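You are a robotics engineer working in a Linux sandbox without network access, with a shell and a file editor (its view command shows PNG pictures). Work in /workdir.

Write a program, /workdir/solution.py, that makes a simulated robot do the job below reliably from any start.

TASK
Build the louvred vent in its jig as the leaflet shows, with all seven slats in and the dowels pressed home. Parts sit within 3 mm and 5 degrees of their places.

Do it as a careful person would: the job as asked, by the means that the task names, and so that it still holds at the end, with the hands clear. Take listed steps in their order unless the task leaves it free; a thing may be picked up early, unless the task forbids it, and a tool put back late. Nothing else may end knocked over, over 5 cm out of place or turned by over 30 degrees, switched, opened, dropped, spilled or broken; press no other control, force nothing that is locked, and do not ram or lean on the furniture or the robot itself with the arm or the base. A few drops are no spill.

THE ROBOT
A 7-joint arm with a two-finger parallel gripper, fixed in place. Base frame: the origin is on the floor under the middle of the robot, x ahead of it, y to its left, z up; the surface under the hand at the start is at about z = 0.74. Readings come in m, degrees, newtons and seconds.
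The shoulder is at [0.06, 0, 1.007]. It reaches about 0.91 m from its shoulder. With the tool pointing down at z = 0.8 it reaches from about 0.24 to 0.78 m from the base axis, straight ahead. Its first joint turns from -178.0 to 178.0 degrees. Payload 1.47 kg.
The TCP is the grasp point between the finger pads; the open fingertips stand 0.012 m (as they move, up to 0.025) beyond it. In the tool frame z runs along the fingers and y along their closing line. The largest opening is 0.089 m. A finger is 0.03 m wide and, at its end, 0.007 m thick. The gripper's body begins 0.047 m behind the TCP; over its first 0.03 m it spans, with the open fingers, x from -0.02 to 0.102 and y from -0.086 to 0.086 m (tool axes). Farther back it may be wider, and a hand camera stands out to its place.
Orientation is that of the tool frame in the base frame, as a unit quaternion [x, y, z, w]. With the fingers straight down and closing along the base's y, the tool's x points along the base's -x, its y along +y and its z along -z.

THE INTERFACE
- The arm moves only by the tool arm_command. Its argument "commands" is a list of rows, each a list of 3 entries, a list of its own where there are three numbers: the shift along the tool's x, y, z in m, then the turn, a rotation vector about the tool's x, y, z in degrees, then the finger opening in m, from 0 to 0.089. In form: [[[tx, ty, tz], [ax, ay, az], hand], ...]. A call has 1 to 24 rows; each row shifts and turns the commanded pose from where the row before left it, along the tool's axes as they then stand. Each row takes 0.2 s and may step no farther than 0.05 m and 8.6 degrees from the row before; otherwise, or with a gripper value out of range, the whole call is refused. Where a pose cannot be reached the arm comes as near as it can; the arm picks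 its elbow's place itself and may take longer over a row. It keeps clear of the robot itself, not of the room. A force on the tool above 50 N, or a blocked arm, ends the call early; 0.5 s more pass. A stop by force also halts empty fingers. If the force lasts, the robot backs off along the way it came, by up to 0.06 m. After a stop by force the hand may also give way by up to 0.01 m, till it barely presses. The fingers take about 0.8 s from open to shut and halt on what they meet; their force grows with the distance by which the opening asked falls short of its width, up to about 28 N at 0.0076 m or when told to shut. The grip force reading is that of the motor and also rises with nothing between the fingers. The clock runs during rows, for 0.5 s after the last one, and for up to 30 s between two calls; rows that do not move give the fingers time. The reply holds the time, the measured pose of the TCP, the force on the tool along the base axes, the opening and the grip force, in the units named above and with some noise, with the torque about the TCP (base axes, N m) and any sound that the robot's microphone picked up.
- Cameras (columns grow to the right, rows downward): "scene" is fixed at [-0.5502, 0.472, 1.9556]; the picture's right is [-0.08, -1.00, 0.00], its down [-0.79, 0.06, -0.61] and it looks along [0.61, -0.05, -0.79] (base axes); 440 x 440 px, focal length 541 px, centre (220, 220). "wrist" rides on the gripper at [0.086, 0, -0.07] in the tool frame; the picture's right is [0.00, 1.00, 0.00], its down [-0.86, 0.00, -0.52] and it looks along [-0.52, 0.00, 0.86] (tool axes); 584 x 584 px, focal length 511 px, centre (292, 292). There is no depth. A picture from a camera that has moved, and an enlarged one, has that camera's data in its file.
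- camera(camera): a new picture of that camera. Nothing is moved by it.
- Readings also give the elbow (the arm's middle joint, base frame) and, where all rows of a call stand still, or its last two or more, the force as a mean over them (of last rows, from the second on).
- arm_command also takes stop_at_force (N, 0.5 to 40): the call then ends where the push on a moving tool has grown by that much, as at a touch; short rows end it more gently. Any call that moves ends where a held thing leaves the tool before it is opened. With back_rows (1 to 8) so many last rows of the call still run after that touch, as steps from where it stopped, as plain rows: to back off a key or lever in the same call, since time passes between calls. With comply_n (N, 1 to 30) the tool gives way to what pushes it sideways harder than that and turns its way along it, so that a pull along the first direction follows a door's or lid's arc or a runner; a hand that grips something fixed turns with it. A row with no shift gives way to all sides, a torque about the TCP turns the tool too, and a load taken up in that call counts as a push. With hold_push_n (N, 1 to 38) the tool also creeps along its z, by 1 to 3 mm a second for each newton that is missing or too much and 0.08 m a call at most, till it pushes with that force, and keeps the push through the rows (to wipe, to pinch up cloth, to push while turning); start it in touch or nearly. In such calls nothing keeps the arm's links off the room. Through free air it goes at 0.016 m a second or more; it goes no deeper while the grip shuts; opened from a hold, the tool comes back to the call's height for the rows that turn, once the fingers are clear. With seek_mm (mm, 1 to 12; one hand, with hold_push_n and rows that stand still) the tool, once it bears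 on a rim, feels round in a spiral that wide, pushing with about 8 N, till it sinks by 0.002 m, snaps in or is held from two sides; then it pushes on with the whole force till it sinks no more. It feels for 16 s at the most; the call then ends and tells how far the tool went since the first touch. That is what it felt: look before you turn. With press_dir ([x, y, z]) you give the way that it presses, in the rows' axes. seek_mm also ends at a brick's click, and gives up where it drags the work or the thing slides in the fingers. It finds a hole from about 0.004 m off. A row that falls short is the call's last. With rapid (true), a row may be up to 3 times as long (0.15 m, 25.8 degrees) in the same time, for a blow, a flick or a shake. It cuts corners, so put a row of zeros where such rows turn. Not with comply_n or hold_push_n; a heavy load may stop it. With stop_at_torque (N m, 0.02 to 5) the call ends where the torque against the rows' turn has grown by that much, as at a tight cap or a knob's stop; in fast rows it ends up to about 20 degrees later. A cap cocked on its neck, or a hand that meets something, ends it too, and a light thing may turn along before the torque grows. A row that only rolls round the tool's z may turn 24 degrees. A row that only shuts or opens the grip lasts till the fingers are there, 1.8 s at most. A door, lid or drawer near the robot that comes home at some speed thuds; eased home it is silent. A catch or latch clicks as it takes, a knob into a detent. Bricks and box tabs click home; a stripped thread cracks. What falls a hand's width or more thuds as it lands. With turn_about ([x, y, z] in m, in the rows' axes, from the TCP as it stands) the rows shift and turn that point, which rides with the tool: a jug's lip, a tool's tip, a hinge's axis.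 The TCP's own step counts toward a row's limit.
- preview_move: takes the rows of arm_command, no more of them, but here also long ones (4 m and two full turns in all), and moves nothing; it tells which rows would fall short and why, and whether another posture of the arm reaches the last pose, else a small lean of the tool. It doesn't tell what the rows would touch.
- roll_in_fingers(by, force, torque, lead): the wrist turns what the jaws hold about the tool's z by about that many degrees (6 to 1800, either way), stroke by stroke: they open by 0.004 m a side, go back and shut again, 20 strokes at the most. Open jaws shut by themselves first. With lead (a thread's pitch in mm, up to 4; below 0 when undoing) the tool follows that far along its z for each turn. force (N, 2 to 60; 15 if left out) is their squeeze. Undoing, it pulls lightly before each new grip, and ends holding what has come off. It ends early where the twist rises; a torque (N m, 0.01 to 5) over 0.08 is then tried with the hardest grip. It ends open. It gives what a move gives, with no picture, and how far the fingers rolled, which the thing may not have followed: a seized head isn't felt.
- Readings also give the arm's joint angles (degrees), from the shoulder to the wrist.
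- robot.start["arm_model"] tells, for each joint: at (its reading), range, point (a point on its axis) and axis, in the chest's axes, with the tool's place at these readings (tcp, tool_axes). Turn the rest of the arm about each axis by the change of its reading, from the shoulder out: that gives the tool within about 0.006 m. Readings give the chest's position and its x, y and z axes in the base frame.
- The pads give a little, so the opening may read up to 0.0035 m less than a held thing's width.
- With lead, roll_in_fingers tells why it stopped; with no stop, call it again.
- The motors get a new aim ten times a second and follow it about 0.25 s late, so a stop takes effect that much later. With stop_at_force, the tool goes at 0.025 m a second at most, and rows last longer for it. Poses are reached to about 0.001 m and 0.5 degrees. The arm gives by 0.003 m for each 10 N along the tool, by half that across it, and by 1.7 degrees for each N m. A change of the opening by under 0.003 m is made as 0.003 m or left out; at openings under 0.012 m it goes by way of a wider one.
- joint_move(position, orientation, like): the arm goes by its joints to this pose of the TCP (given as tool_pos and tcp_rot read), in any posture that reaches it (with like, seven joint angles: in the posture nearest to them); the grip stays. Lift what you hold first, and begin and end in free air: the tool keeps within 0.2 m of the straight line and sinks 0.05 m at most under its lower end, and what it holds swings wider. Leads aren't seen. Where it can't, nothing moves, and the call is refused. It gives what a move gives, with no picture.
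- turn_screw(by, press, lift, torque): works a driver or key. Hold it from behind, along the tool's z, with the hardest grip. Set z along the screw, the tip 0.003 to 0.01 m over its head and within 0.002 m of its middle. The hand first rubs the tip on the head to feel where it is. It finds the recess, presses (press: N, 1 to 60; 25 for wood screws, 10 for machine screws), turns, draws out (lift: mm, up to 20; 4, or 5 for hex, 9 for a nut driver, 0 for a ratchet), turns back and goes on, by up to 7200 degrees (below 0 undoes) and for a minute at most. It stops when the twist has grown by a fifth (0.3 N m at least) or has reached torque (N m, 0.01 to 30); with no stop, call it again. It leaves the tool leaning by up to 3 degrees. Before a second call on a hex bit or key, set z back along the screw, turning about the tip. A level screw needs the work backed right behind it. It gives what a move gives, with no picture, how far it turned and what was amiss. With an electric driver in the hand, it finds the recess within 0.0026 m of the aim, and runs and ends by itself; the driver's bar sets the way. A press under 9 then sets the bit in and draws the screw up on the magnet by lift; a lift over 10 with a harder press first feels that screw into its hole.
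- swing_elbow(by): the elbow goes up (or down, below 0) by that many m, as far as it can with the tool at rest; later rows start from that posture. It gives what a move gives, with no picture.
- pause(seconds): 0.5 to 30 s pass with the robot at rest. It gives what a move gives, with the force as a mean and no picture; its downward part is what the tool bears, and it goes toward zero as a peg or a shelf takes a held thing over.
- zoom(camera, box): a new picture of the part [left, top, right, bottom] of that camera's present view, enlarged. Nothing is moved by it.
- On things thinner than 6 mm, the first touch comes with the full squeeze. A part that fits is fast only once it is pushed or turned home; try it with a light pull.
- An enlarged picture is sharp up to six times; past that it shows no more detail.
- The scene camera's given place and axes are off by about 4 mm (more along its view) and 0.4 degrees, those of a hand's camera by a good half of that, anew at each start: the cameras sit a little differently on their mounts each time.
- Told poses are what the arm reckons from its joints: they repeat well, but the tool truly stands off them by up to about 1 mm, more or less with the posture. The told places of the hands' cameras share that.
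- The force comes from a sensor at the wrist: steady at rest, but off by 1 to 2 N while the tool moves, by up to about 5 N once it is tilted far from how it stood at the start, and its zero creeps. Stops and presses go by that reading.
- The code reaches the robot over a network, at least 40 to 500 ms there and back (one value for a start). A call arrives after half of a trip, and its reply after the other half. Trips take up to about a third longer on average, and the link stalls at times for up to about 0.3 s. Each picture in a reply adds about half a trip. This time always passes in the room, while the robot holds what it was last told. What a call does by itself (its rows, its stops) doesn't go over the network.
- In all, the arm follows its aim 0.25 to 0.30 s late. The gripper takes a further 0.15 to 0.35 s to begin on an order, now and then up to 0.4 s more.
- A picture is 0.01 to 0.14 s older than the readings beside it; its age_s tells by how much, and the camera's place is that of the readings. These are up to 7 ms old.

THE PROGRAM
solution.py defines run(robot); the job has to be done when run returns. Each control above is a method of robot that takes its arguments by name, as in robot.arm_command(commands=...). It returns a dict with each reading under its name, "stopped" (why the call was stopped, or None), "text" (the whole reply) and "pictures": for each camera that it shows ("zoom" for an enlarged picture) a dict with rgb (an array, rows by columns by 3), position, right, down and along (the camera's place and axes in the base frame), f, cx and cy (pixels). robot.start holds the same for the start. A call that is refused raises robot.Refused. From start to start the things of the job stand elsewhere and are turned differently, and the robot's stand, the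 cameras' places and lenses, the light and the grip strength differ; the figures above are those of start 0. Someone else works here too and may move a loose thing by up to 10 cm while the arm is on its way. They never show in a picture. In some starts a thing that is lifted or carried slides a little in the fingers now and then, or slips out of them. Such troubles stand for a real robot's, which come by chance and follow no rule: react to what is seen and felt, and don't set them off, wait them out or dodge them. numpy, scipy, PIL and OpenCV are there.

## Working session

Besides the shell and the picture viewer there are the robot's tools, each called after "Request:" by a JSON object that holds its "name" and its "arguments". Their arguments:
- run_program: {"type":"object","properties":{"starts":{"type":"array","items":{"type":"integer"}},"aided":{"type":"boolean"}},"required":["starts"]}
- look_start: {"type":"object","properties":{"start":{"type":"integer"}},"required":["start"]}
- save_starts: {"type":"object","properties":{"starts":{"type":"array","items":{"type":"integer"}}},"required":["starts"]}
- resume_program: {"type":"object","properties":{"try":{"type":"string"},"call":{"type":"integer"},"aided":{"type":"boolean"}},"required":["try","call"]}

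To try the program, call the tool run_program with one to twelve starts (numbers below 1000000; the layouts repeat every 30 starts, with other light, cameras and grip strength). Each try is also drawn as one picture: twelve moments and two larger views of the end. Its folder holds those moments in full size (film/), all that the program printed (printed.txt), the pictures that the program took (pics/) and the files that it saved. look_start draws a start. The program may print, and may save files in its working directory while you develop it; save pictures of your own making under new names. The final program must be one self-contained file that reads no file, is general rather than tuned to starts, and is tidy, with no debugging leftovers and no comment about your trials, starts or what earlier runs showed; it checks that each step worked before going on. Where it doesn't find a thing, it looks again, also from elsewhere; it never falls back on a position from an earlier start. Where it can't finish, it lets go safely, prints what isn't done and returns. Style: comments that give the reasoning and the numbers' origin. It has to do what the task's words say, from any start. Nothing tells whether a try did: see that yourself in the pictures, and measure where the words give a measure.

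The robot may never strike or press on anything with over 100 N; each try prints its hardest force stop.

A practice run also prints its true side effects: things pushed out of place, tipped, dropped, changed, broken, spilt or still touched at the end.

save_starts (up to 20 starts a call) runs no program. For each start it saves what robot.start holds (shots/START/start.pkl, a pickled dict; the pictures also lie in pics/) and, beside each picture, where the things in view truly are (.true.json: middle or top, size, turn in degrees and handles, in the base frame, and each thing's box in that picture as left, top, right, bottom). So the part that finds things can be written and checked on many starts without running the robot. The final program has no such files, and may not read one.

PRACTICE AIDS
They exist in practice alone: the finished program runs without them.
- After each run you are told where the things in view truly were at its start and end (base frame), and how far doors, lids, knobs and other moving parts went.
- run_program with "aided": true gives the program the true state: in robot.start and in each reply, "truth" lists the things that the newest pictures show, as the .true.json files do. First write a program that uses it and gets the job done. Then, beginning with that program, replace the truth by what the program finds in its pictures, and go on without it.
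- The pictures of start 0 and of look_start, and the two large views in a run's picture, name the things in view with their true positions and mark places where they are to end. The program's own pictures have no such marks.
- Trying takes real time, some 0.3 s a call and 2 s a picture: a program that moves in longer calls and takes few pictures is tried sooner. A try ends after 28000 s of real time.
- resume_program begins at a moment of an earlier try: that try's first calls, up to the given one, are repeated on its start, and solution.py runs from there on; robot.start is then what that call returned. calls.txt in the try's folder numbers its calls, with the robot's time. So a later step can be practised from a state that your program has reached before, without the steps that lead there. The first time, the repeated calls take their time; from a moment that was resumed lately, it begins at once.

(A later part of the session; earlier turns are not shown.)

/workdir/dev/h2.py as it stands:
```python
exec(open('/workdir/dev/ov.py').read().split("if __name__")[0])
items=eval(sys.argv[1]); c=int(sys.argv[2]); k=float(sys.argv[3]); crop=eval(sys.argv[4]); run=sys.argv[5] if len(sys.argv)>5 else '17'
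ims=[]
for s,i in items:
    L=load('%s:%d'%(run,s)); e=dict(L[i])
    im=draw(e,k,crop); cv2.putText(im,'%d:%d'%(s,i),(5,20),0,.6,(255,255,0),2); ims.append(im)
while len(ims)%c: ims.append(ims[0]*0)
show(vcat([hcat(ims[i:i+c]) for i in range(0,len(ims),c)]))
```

```bash
cd /workdir && sed -n 420,900p src/g_build.py
```

```text
        def caught(force, torque):
            # A part that catches at one end swivels between the pads, which takes 0.2 to 0.4 N m but hardly any force.
            felt = [arm.reply['ft_force'], arm.reply['torque']] - idle
            return np.linalg.norm(felt[0]) > force or abs(felt[1] @ home[:3, 1]) > torque

        self.engaged = seat
        # The arm lags its aim, so it rests at each corner.
        stopped = arm.follow([T for T in others for _ in range(3)], step=0.002, stop_at_force=seat.push)
        # Sliding on its guides takes a jamb up to 10 N and any other part up to 4.5 N.
        hindered = (stopped or caught(5.5, 0.18)) if seat.kind is SLAT else caught(12 if seat.kind in JAMB_SIDES else 5, 0.25)
        entered = (arm.measured[:3, 3] - home[:3, 3]) @ frame[:3, 2] < seat.travel - 2.5 * MM and not hindered
        if entered:
            for _ in range(2):   # a first stop may be a mere touch
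                if not arm.follow([seat.backed(home, short or -1.5 * MM)], step=0.003, rest=2, stop_at_force=seat.push):
                    break
            entered = not (short and caught(7, 0.25))
        picture = self.snap()
        if not self.see_hold(picture) and seat.kind is SLAT:
            return False
        T = inv(drift) @ picture.tool @ self.hold
        along, _, angle = seat.error(T)
        if seat.kind is RAIL and along < seat.travel - 0.015 and angle < 2.5:
            return True   # both tails are in; if it sticks it would lift the jambs, so it is pressed home instead
        return entered and seat.guides(T)

    def back_out(self):
        """Draw the held part out of its guides; returns False if it is stuck there."""
        arm, seat = self.arm, self.engaged
        by = seat.foot(seat.frame @ seat.lies[0]) + seat.travel + 0.012 - seat.foot(arm.aim @ self.hold)
        # The first millimetres take the push off. After that a pull of 7 N would lift the whole frame.
        for T, force in ((seat.backed(arm.aim, 0.004), 20), (seat.backed(arm.aim, max(by, 0.005)), 5)):
            if arm.follow([T], step=0.004, stop_at_force=force):
                return False
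        self.engaged = None
        return True

    def insert(self, seat, lie):
        """Take the held part into its seat.

        A part that has swivelled far in the fingers is not measured well enough and has to be picked anew.
        That goes for any slat that has missed, as its thin edge hardly shows a swivel.
        """
        hold = self.hold
        for aim in AIMS:
            picture = self.snap()
            if not self.see_hold(picture):
                raise Trouble(f'the {seat.kind.name} is not seen in the fingers')
            if self.enter(seat, lie, self.see_frame(picture), aim) or not self.back_out():
                return
            if (seat.kind is SLAT or apart(hold, self.hold)[1] > 10
                    or self.kinematics.solve_from(self.before(seat, lie), self.arm.joints) is None):
                break
            self.arm.move(self.before(seat, lie), step=0.008, rest=1)
            self.arm.take_posture(self.arm.joints)
        raise Trouble(f'the {seat.name} does not go in')

    def bear(self, seat, home, idle, force, until):
        """Push on till the hand is `until` before home or has borne on with that force; returns how far it stays short.

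        The arm gives sideways under a push, by up to 0.4 of it, which would cock and wedge a dowel.
        So it goes in small steps, each of which also steers the side force out (the arm gives 0.35 mm per N).
        """
        arm, way, borne = self.arm, seat.frame[:3, 2], 0
        for _ in range(40):
            felt = np.array(arm.reply['ft_force']) - idle
            left, push = (arm.measured[:3, 3] - home[:3, 3]) @ way, felt @ way
            borne += push > force
            step = 0.35 * (felt - push * way) - np.clip(0.3 * (force + 1 - push), -1, 2) * way
            if left < until or borne > 3 or arm.follow([shift(*step * MM) @ arm.aim], rest=2):
                break
        return left

    def insert_dowel(self, seat, lie):
        """The pads hide how a dowel lies in them, so it feels for its hole. Once in, it would lift the jamb if pulled."""
        arm = self.arm
        home = self.see_frame(self.snap()) @ seat.frame @ lie @ inv(self.hold)
        for aim in DOWEL_AIMS:
            aside = apply(turn('z', heading(home[:3, 0])), (*aim, 0)) * MM
            arm.move(shift(*aside) @ seat.backed(home, seat.travel + 0.004), step=0.006, rest=3)
            idle = np.array(arm.reply['ft_force'])
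            self.engaged = seat
            # It sinks 5 mm into its hole before the fit tightens.
            if self.bear(seat, home, idle, 3, seat.travel - 0.004) < seat.travel - 0.003:
                self.bear(seat, home, idle, seat.push, seat.most + 1.5 * MM)
                if self.holds():
                    return
            if not self.holds() or not self.back_out():
                break
        raise Trouble(f'the {seat.name} does not go in')

    def let_go(self, way):
        """Open a little and draw the fingers back the way they came, as far as the arm reaches."""
        arm = self.arm
        self.held = self.engaged = None
        arm.set_fingers(self.grip.loose)
        arm.follow([self.planner.shifted(arm.aim, arm.joints, 0.035 * way, bend=3)[0]], step=0.009)

    def press(self, seat, spot, start, force):
        """Push a spot (in the seat's frame) home with the shut fingers; returns how far it stays short."""
        arm, hand = self.arm, Hand(0)
        room = self.room()
        point = apply(seat.frame, spot)
        options = []
        for a in range(0, 360, 90):
            T = flat(*point, heading(self.jig[:3, 0]) + a) @ DOWN @ shift(z=-tip(0))
            q = self.planner.posture(T, room)
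            if q is not None and room.gap(raised(T, 0.002), hand) > 0:
                options.append((self.kinematics.strain(q) + abs(q[6] - arm.joints[6]) / 400, a, T))
        if not options:
            raise Trouble(f'the fingers cannot get at the {seat.name}')
        home = min(options, key=lambda option: option[:2])[2]
        arm.opening = 0
        self.travel(seat.backed(home, start + 0.008), 0.085)
        idle = np.array(arm.reply['ft_force'])
        arm.follow([seat.backed(home, -0.004)], step=0.002, stop_at_force=4)
        left = (arm.measured[:3, 3] - home[:3, 3]) @ seat.frame[:3, 2]
        if left < seat.travel - 2 * MM:   # else it rests on the rim of its guides
            left = self.bear(seat, home, idle, force, -2.5 * MM)
        arm.follow([seat.backed(home, max(left, 0) + by) for by in (0.003, 0.02)], step=0.008)
        return left

    # ------------------------------------------------------------------ parts that lie awkwardly

    def free_spots(self, thing, axis):
        """Seats for a thing with this axis upright, the handiest first: at an easy reach, and near the jig."""
        kind, boxes = thing.kind, self.room(thing).boxes
        lies = [(turn('y', 90), turn('x', 90), np.eye(4))[axis] @ twin for twin in HALF_TURNS]
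        if kind is SLAT and axis != 1:   # it is too thin to stand by itself
            slats = boxes_of(other for other in self.loose if other.kind is SLAT and other is not thing)
            for block, slot in itertools.product((other for other in self.loose if other.kind is SLAT_BLOCK), SLOTS):
                T = block.pose @ shift(0, slot, SLOT_FLOOR - SLAT_BLOCK.half[2] + kind.half[axis])
                if gap(apply(T @ lies[0], kind.points), slats) > 0.012:
                    yield Seat('slot', kind, T, lies, 0.016)
            return
        spots = [flat(*apply(self.bench, (x, y, kind.half[axis])), heading(self.jig[:3, 0]) + a) for a in range(0, 180, 30)
                 for x, y in itertools.product(*(np.arange(low + 0.08, high - 0.08, 0.04) for low, high in BENCH))]
        spots.sort(key=lambda T: 3 * abs(self.kinematics.radius(T[:3, 3]) - 0.42) + apart(T, self.jig)[0])
        for T in spots:
            points = apply(T @ lies[0], kind.points)
            on_bench = apply(inv(self.bench), points)[:, :2, None] - BENCH
            if (on_bench * [1, -1]).min() > 0.04 and gap(points, boxes) > 0.025:
                yield Seat('bench', kind, T, lies, 0.004)

    def set_down(self, T):
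        """Lower the held part to T, or till something bears it if it has slid in the fingers.

        A slat feels for its slot, where it sinks 16 mm deeper than beside it; 8 N also set it straight in the fingers.
        """
        arm, thing = self.arm, self.held
        in_slot, highest = thing.kind is SLAT and abs(T[2, 1]) < 0.5, 0
        self.travel(raised(T @ inv(self.hold), 0.04))
        seen = thing.kind.red and self.see_hold(self.snap())
        for aside in 2 * SLOT_AIMS:
            home = T @ shift(y=aside * MM) @ inv(self.hold)
            arm.move(raised(home, 0.036), step=0.008, rest=1)
            if not (self.holds() and arm.follow([raised(home, -0.012)], step=0.002, stop_at_force=8 if in_slot else 3)):
                raise Trouble(f'nothing was felt under the {thing.kind.name}')
            left = arm.measured[2, 3] - home[2, 3]
            highest = max(highest, left)
            if not in_slot or left < max(0.007, highest - 0.011):
                place = (arm.measured @ self.hold)[:3, 3]
                on_something = seen and left > 5 * MM
                thing.pose = pose(T[:3, :3], [*place[:2], place[2] if on_something else T[2, 3]])
                self.loose.append(thing)
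                return self.let_go(T[:3, :3] @ self.grip.way)
            arm.move(raised(home, 0.036))
        raise Trouble('the slat does not go into its slot')

    def takes(self, thing, choices, room):
        """The grips that can be taken on a thing, but for those that were tried in vain."""
        fresh = [grip for grip in choices
                 if not any(np.less(apart(thing.pose @ grip.tool, T), (0.008, 8)).all() for T in self.tried)]
        return self.planner.takes(thing, fresh, room)

    def stage(self, thing, choices, axis, onward, seat=None):
        """Move a part with one of these grips so that this axis is upright; returns whether that could be done.

        Where it is put down, one of the onward grips has to take it, and to the seat if one is given.
        """
        planner, kind, room, options = self.planner, thing.kind, self.room(thing), []
        takes = list(itertools.islice(self.takes(thing, choices, room), 8))
        for spot in itertools.islice(self.free_spots(thing, axis), 150 * bool(takes)):
            for lie in spot.lies:
                move = planner.transfer(takes, Seat(spot.name, kind, spot.frame, [lie], spot.travel), room)
                if move:
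                    there = self.takes(Thing(kind, spot.frame @ lie), onward, room)
                    next_move = planner.transfer(there, seat, room) if seat else next(there, None)
                    if next_move:
                        options.append((move[0] + next_move[0], spot.frame @ lie, move[1]))
            if len(options) > 7:
                break
        if options:
            _, T, grip = min(options, key=lambda option: option[0])
            self.pick(thing, grip)
            self.set_down(T)
        return bool(options)

    def rearrange(self, thing, seat):
        """Bring a part that cannot be built in from where it lies one move nearer to that; returns whether it could.

        One that lies on its side is stood on end, where the fingers get at its other faces. If it lies too
        cramped for the leaning hand that this takes, it is first moved into the open.
        """
        kind = thing.kind
        upright, sideways, inverted = ([grip for grip in FALLEN_GRIPS[kind] if round(grip.way[2]) == up] for up in (1, 0, -1))
        upright = CARRYING_GRIPS[kind] + upright * thing.stray
        tipping = [grip for grip in sideways + inverted if grip.lean >= 45]
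        return self.stage(thing, upright, 2, FITTING_GRIPS[kind], seat) or thing.stray and (
            self.stage(thing, tipping, 0, upright)
            or self.stage(thing, sideways, 1, tipping)
            or self.stage(thing, upright + inverted, 2, upright + tipping))

    def drag(self, thing):
        """Slide a part that no grip gets at into the open, with the shut fingertips pressed on it."""
        arm, room, hand, options = self.arm, self.room(thing), bare_hand(0), []
        above = thing.pose[:3, 3] + 0.4 * UP
        top = above - UP * first_hit(above, -UP[None], thing.boxes)[0]
        points = apply(raised(thing.pose, 2 * MM), thing.kind.points)
        for a, b in itertools.product(range(0, 360, 30), range(0, 360, 45)):
            by, T = 0.05 * turn('z', a)[:3, 0], flat(*top, b) @ DOWN @ shift(z=-tip(0))
            on_bench = apply(inv(self.bench), top + by)[:2, None] - BENCH
            gaps = [gap(points + part * by, room.boxes) for part in (0, 0.3, 1)]
            if (on_bench * [1, -1]).min() > 0.04 and gaps[1] > min(gaps[0], 0) - MM:
                cost = sum(self.planner.stand(shift(*part * by) @ T, UP, room, hand)[0] for part in (0, 1))
                options.append((cost - gaps[2] / 0.01, T, by))
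        cost, T, by = min(options, key=lambda option: option[0], default=(np.inf, None, None))
        if cost == np.inf:
            raise Trouble(f'no grip takes the {thing.kind.name} from where it lies')
        arm.opening = 0
        self.travel(raised(T, 0.02))
        if arm.follow([raised(T, -0.006)], step=0.002, stop_at_force=4):
            arm.follow([shift(*by) @ raised(arm.aim, -MM)], step=0.005, stop_at_force=12)
        self.rise(0.04)
        thing.stray = True
        self.take_stock([thing.kind])

    def rake_in(self, strip):
        room, options = self.room(), []
        for rake, along in itertools.product(RAKES, np.arange(-0.16, 0.161, 0.04)):
            T = strip.pose @ shift(along) @ rake.tool
            inward = -T[:3, 0] * [1, 1, 0] / np.linalg.norm(T[:2, 0])
            if inward @ (T[:3, 3] - self.kinematics.shoulder) < 0:
                cost, _ = self.planner.stand(T, UP, room, bare_hand(OPEN))
                options.append((rake.cost + cost + abs(along) / 0.04, T, inward))
        cost, T, inward = min(options, key=lambda option: option[0])
        if cost == np.inf:
            raise Trouble('a cover strip is out of reach')
        arm = self.arm
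        self.hover(T, UP)
        if not arm.follow([raised(T, 0.03), T], step=0.005, stop_at_force=4):
            arm.follow([shift(*inward * 0.09) @ T], step=0.005, stop_at_force=6)
        arm.follow([shift(*-inward * 0.006) @ arm.aim, raised(arm.aim, 0.06)], step=0.01)
        self.loose.remove(strip)
        self.take_stock([STRIP])

    # ------------------------------------------------------------------ the steps

    def plan(self, seat):
        """The handiest loose part for the seat, its grip and how it is to lie there.

        A fallen part goes first, as it may lie on others.
        """
        for _ in range(5):
            things = sorted((thing for thing in self.loose if thing.kind is seat.kind),
                            key=lambda thing: (not thing.stray, self.kinematics.radius(thing.pose[:3, 3])))
            if not things:
                raise Trouble(f'no {seat.kind.name} is to be found')
            for stray in (True, False):
                group = [thing for thing in things if thing.stray == stray]
                for thing in group:
                    room = self.room(thing)
                    # The grips for building in are too exact to be taken on a part that leans by over 4 degrees.
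                    plan = thing.pose[2, 2] > 0.997 and self.planner.transfer(
                        self.takes(thing, FITTING_GRIPS[seat.kind], room), seat, room)
                    if plan:
                        return thing, *plan[1:]
                if any(self.rearrange(thing, seat) for thing in group):
                    break
            else:
                far = self.kinematics.radius(things[0].pose[:3, 3]) > 0.55
                (self.rake_in if seat.kind is STRIP and far else self.drag)(things[0])
        raise Trouble(f'no grip takes the {seat.name} to its place')

    def fetch(self, seat):
        """Get a part into the seat's guides, unless one has fallen in by itself."""
        thing = next((thing for thing in self.loose if thing.kind is seat.kind and seat.guides(thing.pose)), None)
        if thing:
            self.loose.remove(thing)
        else:
            thing, grip, lie = self.plan(seat)
            self.pick(thing, grip)
            self.travel(self.before(seat, lie))
            (self.insert_dowel if seat.kind is DOWEL else self.insert)(seat, lie)
            thing.pose = self.arm.measured @ self.hold
            self.let_go(seat.frame[:3, 2])
        thing.short = seat.least if seat.kind is DOWEL else seat.error(thing.pose)[0]
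        thing.pose = seat.frame @ seat.lies[0]
        self.built[seat.name] = thing

    def build_in(self, name):
        seat = self.seat(name)
        kind = seat.kind
        if name not in self.built:
            self.fetch(seat)
        thing = self.built[name]
        if kind is not SLAT:
            # A dowel's press fit takes 10 to 14 N. A part is home where twice that gains no more way.
            for force in (28, 36):
                if thing.short > (1.5 if kind is DOWEL else 2) * MM:
                    thing.short = self.press(seat, (0, 0, kind.half[0 if kind is DOWEL else 2]), seat.travel, force)
            if thing.short > 2.8 * MM:
                if thing.short > seat.tight:   # it rests on something and has to come off again
                    self.strike_off(name)
                raise Trouble(f'the {name} stands {thing.short / MM:.0f} mm proud')
        for _ in range(3):
            left = self.check(name)
            if left < 2 * MM:
                self.done.add(name)
                self.tried = []
                return
            if kind is SLAT:   # its own weight has not taken it all the way
                self.press(seat, (0, -0.0028, SLAT_HALF[2] - 0.0006), left, 10)
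        raise Trouble(f'the {name} stays {left / MM:.0f} mm short of home')

    def check(self, name):
        """How far a part that was let go of shows from home; it is struck off if no picture shows it there."""
        first = STEPS[name][1] or -np.sign(self.arm.joints[6])
        for side in (first, -first):
            pictures = self.look_into_jig(side)
            left = self.see_seated(self.seat(name), pictures)
            if left is not None:
                return left
        self.strike_off(name)
        raise Trouble(f'the {name} is not seen in its place')

    def strike_off(self, name):
        thing = self.built.pop(name)
        thing.stray = True
        self.loose.append(thing)
        self.done.discard(name)

    def put_back(self):
        """To where it came from; or to a free spot, if it came from where it had fallen."""
        thing, grip = self.held, copy.copy(self.grip)
        grip.tool = inv(self.hold)
        for spot in itertools.islice(self.free_spots(thing, 1 if abs(grip.way[1]) > 0.5 else 2), 150 * thing.stray):
            plan = self.planner.transfer([(0, grip, self.arm.joints)], spot, self.room())
            if plan:
                return self.set_down(spot.frame @ plan[2])
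        return self.set_down(thing.pose)

    def free_hand(self):
        """Put down what is still in the hand, at worst on what lies under it, and lift the hand off the work."""
        arm = self.arm
        for attempt in range(3):
            with contextlib.suppress(Trouble):
                arm.follow([arm.aim])
                if not self.holds() or self.engaged and not self.back_out():
                    break
                if attempt == 2:
                    arm.follow([raised(arm.aim, self.level - self.hand().lowest(arm.aim) - 0.02)], step=0.005, stop_at_force=3)
                    break
                if attempt:
                    self.held.stray = True
                    self.rise(0.03)
                self.put_back()
        if self.held:
            thing, seat = self.held, self.engaged
            thing.pose = arm.measured @ self.hold
            if not seat:   # till it is seen, take it to have fallen straight down
                thing.pose = raised(thing.pose, self.level - apply(thing.pose, thing.kind.points)[:, 2].min())
            thing.stray = True
            self.loose.append(thing)
            self.let_go(seat.frame[:3, 2] if seat else UP)
        self.rise(0.04)

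    def recover(self):
        """After a trouble, look at everything afresh. Till a rail joins them, a jamb may have been knocked out."""
        self.free_hand()
        if len(self.built) <= len(JAMBS):
            for name in list(self.built):
                with contextlib.suppress(Trouble):
                    self.check(name)
        if self.measured_up:
            self.take_stock([STEPS[self.to_do()[0]][0]])

    def prepare(self):
        self.find_jig()
        pictures = self.survey()
        self.leaflet = find_leaflet(pictures, self.bench, AREA)
        self.feel_plate()
        self.calibrate()
        self.measured_up = True
        self.take_stock(PARTS, pictures)

    def to_do(self):
        return [name for name in STEPS if name not in self.done]

    def work(self):
        """Take the steps in their order; give up after ten troubles in a row."""
        troubles = 0
        for _ in range(3 * len(STEPS)):
            if not self.to_do() or troubles == 10:
                return
            try:
                if troubles:
                    self.recover()
                if not self.measured_up:
                    self.prepare()
                self.build_in(self.to_do()[0])
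                troubles = 0
            except (Trouble, self.robot.Refused) as trouble:
                print(f'Trouble: {trouble}.')
                troubles += 1


def run(robot):
    builder = Builder(robot)
    try:
        builder.work()
    finally:
        if builder.to_do():
            with contextlib.suppress(Trouble, robot.Refused):
                builder.free_hand()
                builder.rise(0.1)
            print('Not done: ' + ', '.join(builder.to_do()) + '.')
        else:   # the last check has left the hand 0.2 m over the work
            print('The vent is built.')
```

```bash
cd /workdir && OMP_NUM_THREADS=1 python dev/h2.py '[(120,62),(120,72),(120,86),(120,100)]' 2 1 None 41; cat dev/ov.py | head -60; cat dev/ed.py
```

```text
# ov.py run 'pic list' cols [k] [crop]
exec(open('/workdir/dev/lib.py').read())
def getpic(e,f=None):
    cam=Camera(); p=Picture(e['data'],cam)
    if f is not None:
        cam.error=f['err']; cam.gain=f.get('gain',np.ones(3)); p.rgb[np.unpackbits(f['mask'])[:p.rgb[...,0].size].reshape(p.rgb.shape[:2])>0]=np.nan
    return p
def draw(e,k=1,crop=None):
    im=cv2.resize(e['data']['rgb'],None,fx=k,fy=k,interpolation=cv2.INTER_CUBIC)
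    last={}
    for f in e['fits']: last[(f['who'],tuple(np.round(f['guess'][:3,3],2)))]=f
    for f in last.values():
        p=getpic(e,f); pt,ac,px,dr=p.profiles(moved(f['T'],f['edges'].astype(float)),np.linspace(-.001,.001,11),f['tint'],f['screens'])
        for (u,v),d in zip((p.pixels(pt)+.5)*k-.5,dr): cv2.circle(im,(int(round(u)),int(round(v))),0 if k<1.4 else 1,(0,255,255) if d[3:8].max()>16 else (255,0,255),-1)
    if crop: im=im[int(crop[1]*k):int(crop[3]*k),int(crop[0]*k):int(crop[2]*k)]
    return np.ascontiguousarray(im)
if __name__=='__main__' and len(sys.argv)>3:
    L=load(sys.argv[1]); idx=eval(sys.argv[2]); c=int(sys.argv[3]); k=float(sys.argv[4]) if len(sys.argv)>4 else 1; crop=eval(sys.argv[5]) if len(sys.argv)>5 else None
    ims=[draw(L[i],k,crop) for i in idx]; show(vcat([hcat(ims[i:i+c]) for i in range(0,len(ims),c)]))
def sub(f,a,b,n=1):
    s=open(f).read(); assert s.count(a)>=1,(f,a); open(f,'w').write(s.replace(a,b) if n==0 else s.replace(a,b,n))
def cut(f,a,b,new):
    s=open(f).read(); i=s.index(a); j=s.index(b,i); open(f,'w').write(s[:i]+new+s[j:])
A,B,C,D,E,F,G=['/workdir/src/'+n+'.py' for n in('a_head','b_arm','c_eyes','d_parts','e_find','f_plan','g_build')]
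W='/workdir/dev/wrap.py'
```

View /workdir/pics/v.png

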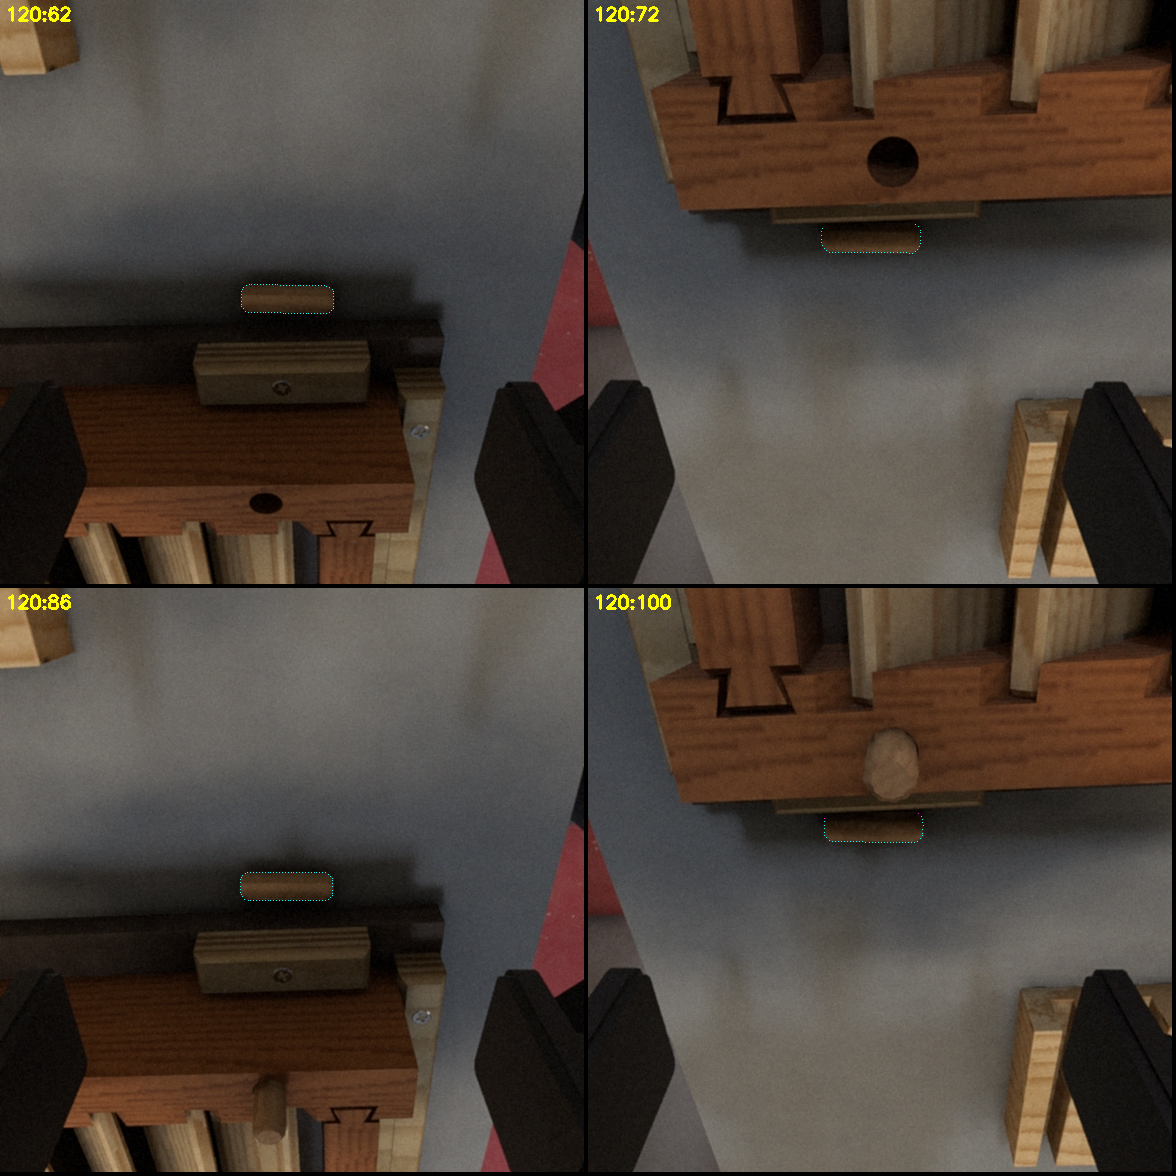

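```bash
cd /workdir && cat src/c_eyes.py; cat dev/lib.py; cat dev/wrap.py
```

```text
# ---------------------------------------------------------------------------- seeing

# Mixes of red, green and blue in which a thing stands out as brighter than what is round it.
WOOD = [(1.0, 0.0, -1.0)]             # any wood against the grey bench, the dark plate or its own shaded side
RED = [(1.4, -1.4, 0.0)]              # the frame's red wood, also against pale wood
PALE = WOOD + [(-0.9, 1.5, 0.0)]      # pale wood, also against red wood
LIT = [(0.7, 0.1, -0.35)]              # the lit top of a slat, even where the picture is overexposed
YELLOW = [(0.0, 1.6, -1.6)]
BRIGHT = [(0.3, 0.4, 0.3)]
DARK = [(-0.4, -0.5, -0.4)]
CONTRAST = 25.0            # a step of this many grey levels is more than grain or a soft shadow
TO_RADIANS = np.repeat([1, np.pi / 180], 3)


def shade_gain(brightness):
    """An edge in the shade is weaker by as much as the light is."""
    return 120 / np.clip(brightness, 50, 120)


def edge_points(a, b, out, face, back, spacing):
    """Rows of (point, direction, way out of the thing, normal to face the eye, normal to face away)."""
    length = np.linalg.norm(b - a)
    count = max(1, round(length / spacing))
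    return [[a + (b - a) * (i + 0.5) / count, (b - a) / length, out, face, back] for i in range(count)]


def face_edges(outline, z, spacing=0.003):
    """The rim of a level face: anticlockwise round the material, clockwise round a hole in it."""
    corners, up = np.c_[outline, np.full(len(outline), z)], np.array([0, 0, 1.0])
    return np.array([row for a, b in zip(corners, np.roll(corners, -1, 0))
                     for row in edge_points(a, b, np.cross(b - a, up) / np.linalg.norm(b - a), up, -up, spacing)])


def rectangle(x, y):
    return np.array([(x[0], y[0]), (x[1], y[0]), (x[1], y[1]), (x[0], y[1])])


def hole_edges(x, y, z, radius):
    angles = -np.linspace(0, 2 * np.pi, 20, endpoint=False)
    return face_edges(np.c_[np.cos(angles), np.sin(angles)] * radius / np.cos(np.pi / 20) + (x, y), z, radius)


def hull_edges(corners, spacing=0.003):
    """The edges of a convex body; each counts only while it lies on the body's outline."""
    hull, rows = ConvexHull(corners), []
    normals = hull.equations[:, :3]
    for i, triangle in enumerate(hull.simplices):
        for k, j in enumerate(hull.neighbors[i]):
            if normals[i] @ normals[j] < 0.9999:
                a, b = corners[np.delete(triangle, k)]
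                rows += edge_points(a, b, normals[i] + normals[j], normals[i], normals[j], spacing)
    return np.array(rows)


def crosswise(edges):
    return np.abs(edges[:, 1, 0]) < 0.75


def balanced(edges, times):
    """Only a long thing's few crosswise edges tell its place along itself, so they are counted several times."""
    return np.repeat(edges, np.where(crosswise(edges), times, 1), 0)


def moved(T, edges):
    edges = edges @ T[:3, :3].T
    edges[:, 0] += T[:3, 3]
    return edges


class Camera:
    """Holds how a camera truly sits against its told place, and the gains that undo its colour cast."""

    def __init__(self):
        self.error, self.gain = np.eye(4), np.ones(3)


class Picture:
    def __init__(self, data, camera):
        axes = np.array([data['right'], data['down'], data['along']]).T
        self.told = pose(Rotation.from_matrix(axes).as_matrix(), data['position'])
        self.camera, self.f = camera, data['f']
        self.middle = np.array([data['cx'], data['cy']]) - 0.5
        self.rgb = data['rgb'].astype(np.float32)

    @property
    def pose(self):
        return self.told @ self.camera.error

    @property
    def tool(self):
        """The wrist camera's place is told more finely than the tool's."""
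        return self.told @ inv(WRIST_CAMERA)

    def pixels(self, points):
        p = apply(inv(self.pose), points)
        return self.middle + self.f * p[..., :2] / np.maximum(p[..., 2:], 1e-3)

    def cover(self, boxes, margin):
        """Blank out what these boxes hide."""
        for B, half in boxes:
            points = box_outline([(B, half + margin)], 0.01)
            points = points[apply(inv(self.pose), points)[:, 2] > 0.005]
            if len(points) > 2:
                cv2.fillConvexPoly(self.rgb, cv2.convexHull(self.pixels(points).round().astype(np.int32)), (np.nan,) * 3)

    def sample(self, points, tint):
        """The tint's mixes at an array (rows by columns) of points in the room; NaN where they are not seen."""
        uv = np.clip(self.pixels(points), -9, 9999).astype(np.float32)
        return cv2.remap(self.rgb, uv, None, cv2.INTER_LINEAR, borderValue=(np.nan,) * 3) @ np.float32(
            tint * self.camera.gain).T

    def profiles(self, edges, offsets, tint, screens):
        """For each edge point in view, how far the tint drops at these offsets across the edge."""
        eye = self.pose[:3, 3]
        point, along, out, face, back = edges.transpose(1, 0, 2)
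        distance = np.linalg.norm(point - eye, axis=1)
        ray = (point - eye) / distance[:, None]
        across = np.cross(along, ray)
        size = np.linalg.norm(across, axis=1)
        uv = self.pixels(point)
        seen = (((face * ray).sum(1) < 0) & ((back * ray).sum(1) >= 0) & (size > 0.25)
                & ((uv > 0) & (uv < self.rgb.shape[1])).all(1))
        seen[seen] = first_hit(eye, ray[seen], screens) > distance[seen] - 1.5 * MM
        if not seen.any():
            return np.empty((0, 3)), np.empty((0, 3)), np.empty(0), np.empty((0, len(offsets)))
        across = (across * (np.sign((across * out).sum(1)) / np.maximum(size, 1e-9))[:, None])[seen]
        point, along, pixel = point[seen], along[seen], distance[seen] / self.f
        step = offsets[1] - offsets[0]
        blur = max(1.0, 0.8 * np.median(pixel) / step)
        pad = int(3 * blur + 0.5)
        line = point[:, None] + (offsets[0] + step * np.arange(-pad, len(offsets) + pad))[:, None] * across[:, None]
        values = np.mean([self.sample(line + k * 0.5 * MM * along[:, None], [*tint, *BRIGHT]) for k in (-1, 0, 1)], 0)
        drop = -gaussian_filter1d(values[..., :-1], blur, 1, order=1, truncate=3).min(2) * blur * np.sqrt(2 * np.pi)
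        drop = (drop * shade_gain(maximum_filter1d(np.nan_to_num(values[..., -1]), 2 * pad + 1)))[:, pad:-pad]
        keep = np.isfinite(drop[:, len(offsets) // 2])
        return point[keep], across[keep], pixel[keep], np.nan_to_num(drop[keep])


def fit(edges, guess, pictures, spread, tint=WOOD, screens=(), camera_spread=None):
    """Lay a thing's edges on the pictures.

    spread is how far the guess may be off along (m) and about (degrees) its own axes. With
    camera_spread the camera's mounting is adjusted as well. Returns the pose, the share of the
    edge points in view that lie on a clear edge, and their number.
    """
    sigma = np.r_[spread * TO_RADIANS, camera_spread * TO_RADIANS if camera_spread else np.zeros(6)]
    camera, mounting = pictures[0].camera, pictures[0].camera.error
    lever = np.linalg.norm(edges[:, 0], axis=1).max()
    reach = np.clip(2.5 * max(sigma[:3].max(), sigma[3:6].max() * lever, 2 * sigma[6:9].max()), 3 * MM, 0.03)
    draws = np.random.default_rng(0).normal(size=(1500, 12)) * (np.arange(1500) > 0)[:, None]
    x, T, scatter = np.zeros(12), guess, 1.0   # x counts in spreads
    reaches = [reach]
    while reaches[-1] > 2.5 * MM:
        reaches.append(reaches[-1] / 2)
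    for stage, reach in enumerate(reaches + reaches[-1:] * 2):
        offsets = np.linspace(-reach, reach, 41)
        slopes, pixels, drops = [], [], []
        for picture in pictures:
            point, across, pixel, drop = picture.profiles(moved(T, edges), offsets, tint, screens)
            twists = [np.c_[across @ F[:3, :3], np.cross(point - F[:3, 3], across) @ F[:3, :3]]
                      for F in (T, picture.pose)]
            slopes.append(np.c_[twists[0], -twists[1]] * sigma)
            pixels.append(pixel)
            drops.append(drop)
        slope, pixel, drop = np.vstack(slopes), np.concatenate(pixels), np.vstack(drops)
        if len(drop) < 8:
            camera.error = mounting
            return guess, 0.0, 0
        rows, step = np.arange(len(drop)), offsets[1] - offsets[0]
        change = np.zeros(12)
        if stage < len(reaches) - 1:
            # Far from the answer the nearest edge may be the wrong one, so try many poses first.
            reward = np.pad(gaussian_filter1d(np.tanh(drop / CONTRAST), 1.5), ((0, 0), (1, 1)))
            some = rows[::1 + len(rows) // 500]
            trials = draws * scatter
            at = np.clip(np.rint(trials @ slope[some].T / step).astype(int) + 21, 0, 42)
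            change = trials[np.argmax(reward[some, at].mean(1) - 0.002 * ((x + trials) ** 2).sum(1))]
            scatter /= 2
        expected = slope @ change
        near = np.maximum(reach / 5, 1.5 * pixel)
        peaks = np.pad((drop[:, 1:-1] >= drop[:, :-2]) & (drop[:, 1:-1] > drop[:, 2:]), ((0, 0), (1, 1)))
        merit = peaks * np.maximum(drop, 0) * np.exp(-0.5 * ((offsets - expected[:, None]) / near[:, None]) ** 2)
        at = np.clip(merit.argmax(1), 1, 39)
        before, top, after = (drop[rows, at + k] for k in (-1, 0, 1))
        found = offsets[at] + step * np.clip(0.5 * (after - before) / np.maximum(2 * top - before - after, 1e-6), -1, 1)
        clear = peaks[rows, at] * np.tanh(np.maximum(top, 0) / (2 * CONTRAST)) ** 2
        noise = np.maximum(0.6 * pixel, reach / 12)
        for _ in range(4):
            # Neighbours along an edge share their errors, so ten points count as one.
            weight = clear / (1 + ((found - slope @ change) / noise) ** 2) ** 2 / noise ** 2 / 10
            change = np.linalg.solve(slope.T @ (weight[:, None] * slope) + np.eye(12), slope.T @ (weight * found) - x)
        x += change
        T, camera.error = guess @ nudge(x[:6] * sigma[:6]), mounting @ nudge(x[6:] * sigma[6:])
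    on_edge = (clear > 0.1) & (np.abs(found - slope @ change) < np.maximum(1.2 * pixel, 0.5 * MM))
    return T, on_edge.mean(), int(on_edge.sum())


def fit_closely(edges, guess, picture, spread, tint, screens=(), least=0.4):
    """Like fit, but None unless that share agrees, and the crosswise edges too; the long ones match anywhere along a thing."""
    sigma = spread * TO_RADIANS
    loosest = np.argmax(sigma * np.repeat([1, np.linalg.norm(edges[:, 0], axis=1).max()], 3))
    for off in (0, -1.5, 1.5):
        T = guess @ nudge(off * sigma * np.eye(6)[loosest])
        for _ in range(2):   # the second time the guess no longer pulls
            T, share, count = fit(edges, T, [picture], spread, tint, screens)
        _, ends_share, _ = fit(edges[crosswise(edges)], T, [picture], np.zeros(6), tint, screens)
        if share > least and count > 20 and (ends_share > 0.35 or not spread[0]):
            return T
    return None


class Grain:
    """The marks on a thing's top, noted while it lies at a known place, to know it by in later pictures."""

    def __init__(self, picture, T, half):
        x, y = np.meshgrid(*(np.arange(-h + 0.5 * MM, h - 0.5 * MM, 0.4 * MM) for h in half[:2]))
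        points = np.dstack([x, y, np.full(x.shape, half[2])])
        marks = self.marks(picture, picture.pixels(apply(T, points)))
        clear = np.abs(np.nan_to_num(marks)) > np.nanmedian(np.abs(marks))
        self.points, self.values = points[clear].astype(np.float32), marks[clear]

    @staticmethod
    @functools.lru_cache(2)
    def relief(picture):
        """The fine detail alone, which shade and colour cast leave as it is."""
        grey = np.log(picture.rgb.sum(2) + 30)
        return np.tanh((cv2.GaussianBlur(grey, (5, 5), 1.0) - cv2.GaussianBlur(grey, (11, 11), 2.5)) / 0.015)

    def marks(self, picture, pixels):
        return cv2.remap(self.relief(picture), np.clip(pixels, -9, 9999).astype(np.float32), None, cv2.INTER_LINEAR,
                         borderValue=np.nan)

    def locate(self, picture, guess, pivot):
        """Its pose, if it has at most slid along its x and z and swivelled about the pivot, and how well it matches."""
        rng, spread = np.random.default_rng(0), np.array([0.005, 0.0003, 0.009, 8])
        trials = np.vstack([rng.normal(size=(count, 4)) * [size, 1, size, size]
                            for count, size in ((6000, 1), (2000, 0.35), (500, 0.08))])
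        some = rng.permutation(len(self.points))[:20000]
        if len(some) < 100:
            return guess, 0.0
        in_view = np.isfinite(self.marks(picture, picture.pixels(apply(guess, self.points[some, None]))))[:, 0]
        some = some[in_view][:700]
        (x, y, z), values = (self.points[some] - np.float32(pivot)).T, self.values[some]
        if len(some) < 100:
            return guess, 0.0
        for scatter in (0.1, 0.07, 0.05, 0.03, 0.02, 0.01, 0):
            along, across, up, swivel = np.float32(trials * spread).T[..., None]
            c, s = np.cos(np.radians(swivel)), np.sin(np.radians(swivel))
            points = np.dstack([c * x + s * z + along, y + across, c * z - s * x + up])
            marks = self.marks(picture, picture.pixels(apply(guess @ shift(*pivot), points)))
            seen, marks = np.isfinite(marks), np.nan_to_num(marks)
            match = marks @ values / np.sqrt(((marks ** 2).sum(1) + 5) * (seen @ values ** 2 + 5))
            order = np.argsort(-match)
            trials = np.repeat(trials[order[:50]], 20, 0)
            # Half of the new trials step along differences of good ones, which follows a narrow ridge.
            trials[1::2] += rng.normal(size=(500, 4)) * scatter * np.array([1, 4, 1, 1])
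            trials[2::2] += (rng.permutation(trials) - rng.permutation(trials))[2::2] * 0.7
        along, across, up, swivel = trials[0] * spread
        return guess @ shift(*pivot) @ shift(along, 0, up) @ turn('y', swivel) @ shift(*-pivot), match[order[0]]


class Plan:
    """The pictures laid on one level. Edges at that height agree in all of them; others smear."""

    def __init__(self, pictures, frame, x, y, cell, tint=WOOD):
        self.frame, self.cell = frame @ shift(x[0], y[0]), cell
        columns, rows = np.meshgrid(np.arange(0, x[1] - x[0], cell), np.arange(0, y[1] - y[0], cell))
        points = apply(self.frame, np.dstack([columns, rows, 0 * rows]))
        self.slope, views = np.zeros((2,) + rows.shape, np.float32), np.zeros(rows.shape, np.float32)
        for picture in pictures:
            image = cv2.GaussianBlur(picture.sample(points, tint[:1])[..., 0], (3, 3), 0.7)
            slope = np.array([cv2.Sobel(image, cv2.CV_32F, 1, 0), cv2.Sobel(image, cv2.CV_32F, 0, 1)]) / 3
            size = np.hypot(*slope) + 1e-3
            views += np.isfinite(size)
            self.slope += np.nan_to_num(slope / size * np.tanh(size / (1.5 * CONTRAST)))
        self.slope /= np.maximum(views, 1)

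    def search(self, edges, turns, count):
        """The best places of a face's rim, as (score, pose); the poses lie in the plan's level."""
        half = int(np.linalg.norm(edges[:, 0, :2], axis=1).max() / self.cell) + 4
        size = [cv2.getOptimalDFTSize(n + half) for n in self.slope.shape[1:]]
        spectra = scipy.fft.rfft2(self.slope, size)
        best, best_turn = np.full(self.slope.shape[1:], -1.0), np.zeros(self.slope.shape[1:])
        for degrees in turns:
            turned = moved(turn('z', degrees), edges)
            column, row = np.rint(-turned[:, 0, :2] / self.cell).astype(int).T
            stencil = np.zeros([2] + size, np.float32)
            for axis in (0, 1):
                np.add.at(stencil[axis], (row, column), -turned[:, 2, axis] / len(edges))
            score = scipy.fft.irfft2((spectra * scipy.fft.rfft2(stencil)).sum(0), size)[:len(best), :best.shape[1]]
            best_turn[score > best] = degrees
            best = np.maximum(best, score)
        rows, columns = np.nonzero(best == cv2.dilate(best, np.ones((7, 7))))
        order = np.argsort(-best[rows, columns])[:count]
        return [(best[r, c], self.frame @ flat(c * self.cell, r * self.cell, 0, best_turn[r, c]))
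                for r, c in zip(rows[order], columns[order])]
import glob,pickle,sys,time,json
for f in sorted(glob.glob('/workdir/src/*.py')): exec(compile(open(f).read(),f,'exec'))
np.set_printoptions(precision=3,suppress=True,linewidth=200)
sys.path.insert(0,'/workdir/dev')
from meas import hcat,vcat,show,grid
def rundir(n): return glob.glob('/workdir/runs/%03d_start%s'%(int(str(n).split(':')[0]),(str(n).split(':')+['*'])[1]))[0]
def load(n): return pickle.load(open(rundir(n)+'/log.pkl','rb'))
def P6(T): return np.r_[T[:3,3]*1e3,np.degrees(rotvec(T))].round(2)
def P4(T): return np.r_[T[:3,3]*1e3,heading(T[:3,0])].round(2)
def overlay(pic,items,k=1,crop=None):
    im=u8(pic.rgb)
    im=cv2.resize(im,None,fx=k,fy=k,interpolation=cv2.INTER_CUBIC)
    for e,T in items:
        p=pic.profiles(moved(T,e),np.linspace(-.001,.001,5),WOOD,())[0]
        for u,v in (pic.pixels(p)+.5)*k-.5:
            if 0<=u<im.shape[1]-1 and 0<=v<im.shape[0]-1: cv2.circle(im,(int(round(u)),int(round(v))),0 if k<2 else 1,(0,255,255),-1)
    if crop: im=im[crop[1]*k:crop[3]*k,crop[0]*k:crop[2]*k]
    return np.ascontiguousarray(im)
def ortho(pic,F,ru,rv,res):
    a,b=np.meshgrid(np.arange(ru[0],ru[1],res),np.arange(rv[0],rv[1],res))
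    uv=pic.pixels(apply(F,np.dstack([a,b,0*a]))).astype(np.float32)
    return cv2.remap(u8(pic.rgb),uv[...,0],uv[...,1],cv2.INTER_LINEAR)
def u8(a): return np.where(np.isfinite(a),a,np.float32([0,0,70])).astype(np.uint8)


# ================= dev instrumentation
import pickle,time,traceback,builtins
np.set_printoptions(precision=2,suppress=True,linewidth=200)
LOG=[]; NCALL=[0]; TXT=[]
def print(*a): TXT.append(' '.join(str(x) for x in a))
def P6(T): return np.r_[T[:3,3]*1e3,np.degrees(rotvec(T))].round(2)
def P4(T): return np.r_[T[:3,3]*1e3,heading(T[:3,0])].round(1)
_init=Picture.__init__
def _pinit(self,data,camera):
    _init(self,data,camera); self.n=len(LOG); LOG.append(dict(data=data,fits=[],call=NCALL[0]))
Picture.__init__=_pinit
_fit=fit
def fit(edges,guess,pictures,spread,tint=WOOD,screens=(),camera_spread=None):
    r=_fit(edges,guess,pictures,spread,tint,screens,camera_spread)
    who=sys._getframe(1).f_code.co_name
    if who not in('find_things','jamb_like','find_leaflet','find_slat_block','right_way_round','<listcomp>','fit_closely'):
        print('    fit',who,'pic',pictures[0].n,'d',P6(inv(guess)@r[0]),'share %.2f n %d'%r[1:])
        for p in pictures: LOG[p.n]['fits'].append(dict(who=who,edges=edges.astype(np.float32),guess=guess,T=r[0],spread=spread,tint=tint,screens=screens,err=p.camera.error,gain=p.camera.gain.copy(),mask=np.packbits(np.isnan(p.rgb[...,0]))))
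    return r
import sys
class Spy:
    def __init__(s,r): s.r=r; s.start=r.start; s.Refused=r.Refused
    def __getattr__(s,n):
        def f(**k):
            NCALL[0]+=1; r=getattr(s.r,n)(**k)
            if n=='arm_command' and (len(k)>1 or r['stopped'] or sys._getframe(3).f_code.co_name=='enter'): print('    call',NCALL[0],'t',r['time_s'],'F',r['ft_force'],'M',r['torque'],'w',r['width'],(r['stopped'] or '')[:70])
            if 'short' in r['text'] or 'reach' in r['text'] or 'thud' in r['text'] or (r['stopped'] and 'as much as' not in r['stopped']) or 'sound' in r['text']: print('    TEXT',NCALL[0],r.get('joint angles'),r['text'].split('chest axes:')[-1][50:350].replace('\n',' | '))
            return r
        return f
def _trace(name,after=None):
    f=getattr(Builder,name)
    def g(self,*a,**k):
        r=f(self,*a,**k)
        if after: after(self,r,*a)
        return r
    setattr(Builder,name,g)
_trace('travel',lambda s,r,*a:print('    at',P4(s.arm.aim),'q',s.arm.joints.round().astype(int),'off',P6(inv(s.arm.aim)@s.arm.measured)[:3]))
_sw=Planner.swing
def _swing(s,start,goal,room,hand):
    r=_sw(s,start,goal,room,hand)
    if len(r)>1 or np.abs(r[-1]-goal).max()>12 or np.abs(start-goal).max()>60: print('    SWING',len(r),start.round(),goal.round(),r[-1].round())
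    return r
Planner.swing=_swing
_trace('calibrate',lambda s,r:print('JIG',P4(s.jig),'cam',P6(s.camera.error)))
_trace('take_stock',lambda s,r,*a:print('STOCK',[(t.kind.name,*P4(t.pose).round().astype(int).tolist()) for t in s.loose],None if s.leaflet is None else P4(s.leaflet)))
_trace('pick',lambda s,r,t,g:print('  picked',t.kind.name,'grip',P6(g.tool),'cost',round(g.cost,2),'w',s.arm.reply['width']))
_trace('enter',lambda s,r,seat,lie,drift,aim:print('  entered',r,'aim',aim,'drift',(P6(inv(seat.frame)@drift@seat.frame))[[0,1,2,5]]))
_trace('insert_dowel',lambda s,r,seat,lie:print('  entered True dowel',P6(inv(seat.frame)@s.arm.measured@s.hold)[:3]))
_trace('back_out',lambda s,r:print('  backed out',r))
_sh=Builder.see_hold
def _see_hold(s,pic):
    h=s.hold; pv=shift(*s.grip.pivot); r=_sh(s,pic)
    if s.held.kind is not DOWEL: print('    hold pic',pic.n,r,P6(inv(h@pv)@s.hold@pv)[[0,1,2,4]])
    return r
Builder.see_hold=_see_hold
_gl=Grain.locate
def _loc(s,pic,guess,pivot):
    r=_gl(s,pic,guess,pivot); pv=shift(*pivot); print('    grain %.2f'%r[1],P6(inv(guess@pv)@r[0]@pv)[[0,2,4]]); return r
Grain.locate=_loc
_fc=fit_closely
def fit_closely(edges,guess,picture,spread,tint,screens=(),least=0.4):
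    r=_fc(edges,guess,picture,spread,tint,screens,least); who=sys._getframe(1).f_code.co_name
    if who=='see_part' or r is None: print('    close',who,'pic',picture.n,None if r is None else P6(inv(guess)@r))
    LOG[picture.n]['fits'].append(dict(who=who,edges=edges.astype(np.float32),guess=guess,T=guess if r is None else r,spread=spread,tint=tint,screens=screens,err=picture.camera.error,gain=picture.camera.gain.copy(),mask=np.packbits(np.isnan(picture.rgb[...,0]))))
    return r
_trace('press',lambda s,r,*a:print('  pressed, left %.1f'%(r*1e3)))
_trace('check',lambda s,r,*a:print('  checked, left %.1f'%(r*1e3)))
_err=Seat.error
def _e(self,T):
    r=_err(self,T)
    if sys._getframe(1).f_code.co_name=='enter': print('    seat error %.1f %.1f %.1f'%(r[0]*1e3,r[1]*1e3,r[2]))
    return r
Seat.error=_e
_trace('feel_plate',lambda s,r:print('LEVEL',s.level))
_trace('set_down',lambda s,r,*a:print('  set down',P4(s.loose[-1].pose)))
_trace('look_into_jig',lambda s,r,*a:print('  frame',[(n,P4(inv(s.jig)@t.pose)) for n,t in s.built.items() if 'jamb' in n]))
_trace('find_fallen',lambda s,r,k,*a:print('FALLEN',k.name,[(P4(t.pose),t.pose[2,:3].round(2)) for t in s.loose[-1:]*r]))
_ls=Leftovers.search
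def _search(s,half,guesses,anywhere=True):
    r=_ls(s,half,guesses,anywhere); print('    leftovers',len(s.views),'pics cover %.2f'%r[1],None if r[0] is None else (P4(r[0]),r[0][2,:3].round(2))); return r
Leftovers.search=_search
_trace('stage',lambda s,r,t,c,axis,onw,seat=None:print('  stage axis',axis,'onward' if seat else 'open',r,len(c)))
_trace('drag',lambda s,r,*a:print('  dragged'))
_trace('bear',lambda s,r,seat,home,idle,force,until:print('    bear',force,'left %.1f'%(r*1e3),'felt',(np.array(s.arm.reply['ft_force'])-idle).round(1)))
_ts=Builder.take_stock
def _take_stock(s,needed,pictures=None):
    save_state(s,'stateS%d.pkl'%len(LOG)); print('TAKE stock pic',len(LOG),[k.name for k in needed][:2]); _ts(s,needed,pictures)
Builder.take_stock=_take_stock
def save_state(b,name):
    th=lambda t:(t.kind.name,t.pose,t.stray)
    pickle.dump(dict(call=NCALL[0],err=b.camera.error,gain=b.camera.gain,level=b.level,jig=b.jig,leaflet=b.leaflet,loose=[th(t) for t in b.loose],built={n:th(t) for n,t in b.built.items()},aim=b.arm.aim,opening=b.arm.opening,model=MODEL[0]),open(name,'wb'))
def load_state(b,d):
    K={k.name:k for k in KINDS}; th=lambda t:Thing(K[t[0]],*t[1:])
    b.camera.error,b.level,b.jig,b.leaflet=d['err'],d['level'],d['jig'],d['leaflet']; b.loose=[th(t) for t in d['loose']]; b.built={n:th(t) for n,t in d['built'].items()}
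    b.camera.gain=d['gain']; b.measured_up=True; b.done=set(b.built)
    b.arm.aim,b.arm.opening=d['aim'],d['opening']; NCALL[0]=d['call']
_pb=Builder.put_back
def _put_back(s):
    try: return _pb(s)
    except Trouble as t: print('    put_back failed:',t,s.arm.joints.round()); raise
Builder.put_back=_put_back
MODEL=[None]; SKIP=(); NAMES=list(STEPS); T0=time.time(); NTR=[0]
Builder.to_do=lambda s:[n for i,n in enumerate(NAMES) if n not in s.done and FIRST<=i<LAST and i not in SKIP]
_bi=Builder.build_in
def _build_in(s,name):
    i=NAMES.index(name); save_state(s,'state%d.pkl'%i if not os.path.exists('state%d.pkl'%i) else 'state%d_%d.pkl'%(i,NTR[0])); print('STEP',i,name,'call',NCALL[0],'t',s.arm.reply['time_s'],'real',round(time.time()-T0)); _bi(s,name)
Builder.build_in=_build_in
_rec=Builder.recover
def _recover(s):
    NTR[0]+=1; print('  recover call',NCALL[0],'w',s.arm.reply['width'],P4(s.arm.measured),s.arm.joints.round()); s.robot.camera(camera='scene'); s.snap(); _rec(s)
Builder.recover=_recover
import os
def run(robot):
    robot=Spy(robot)
    if STATE: robot.start={**robot.start,**STATE['model']}
    MODEL[0]={k:robot.start[k] for k in('arm_model','chest position')}
    b=Builder(robot)
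    try:
        if STATE: load_state(b,STATE)
        if EXTRA: EXTRA(b)
        b.work()
        if b.to_do(): print('Not done',b.to_do()[0]); b.free_hand(); b.rise(0.1)
        save_state(b,'state%d.pkl'%LAST); print('END call',NCALL[0],'t',b.arm.reply['time_s'],'real',round(time.time()-T0))
    except Exception: print(traceback.format_exc())
    pickle.dump(LOG,open('log.pkl','wb')); open('log.txt','w').write('\n'.join(TXT)+'\n')
    builtins.print('; '.join(t[:70] if t[:3]!='Tra' else t[-120:] for t in TXT if t[:3] in('Tro','Tra','END','Not'))[:600])
```

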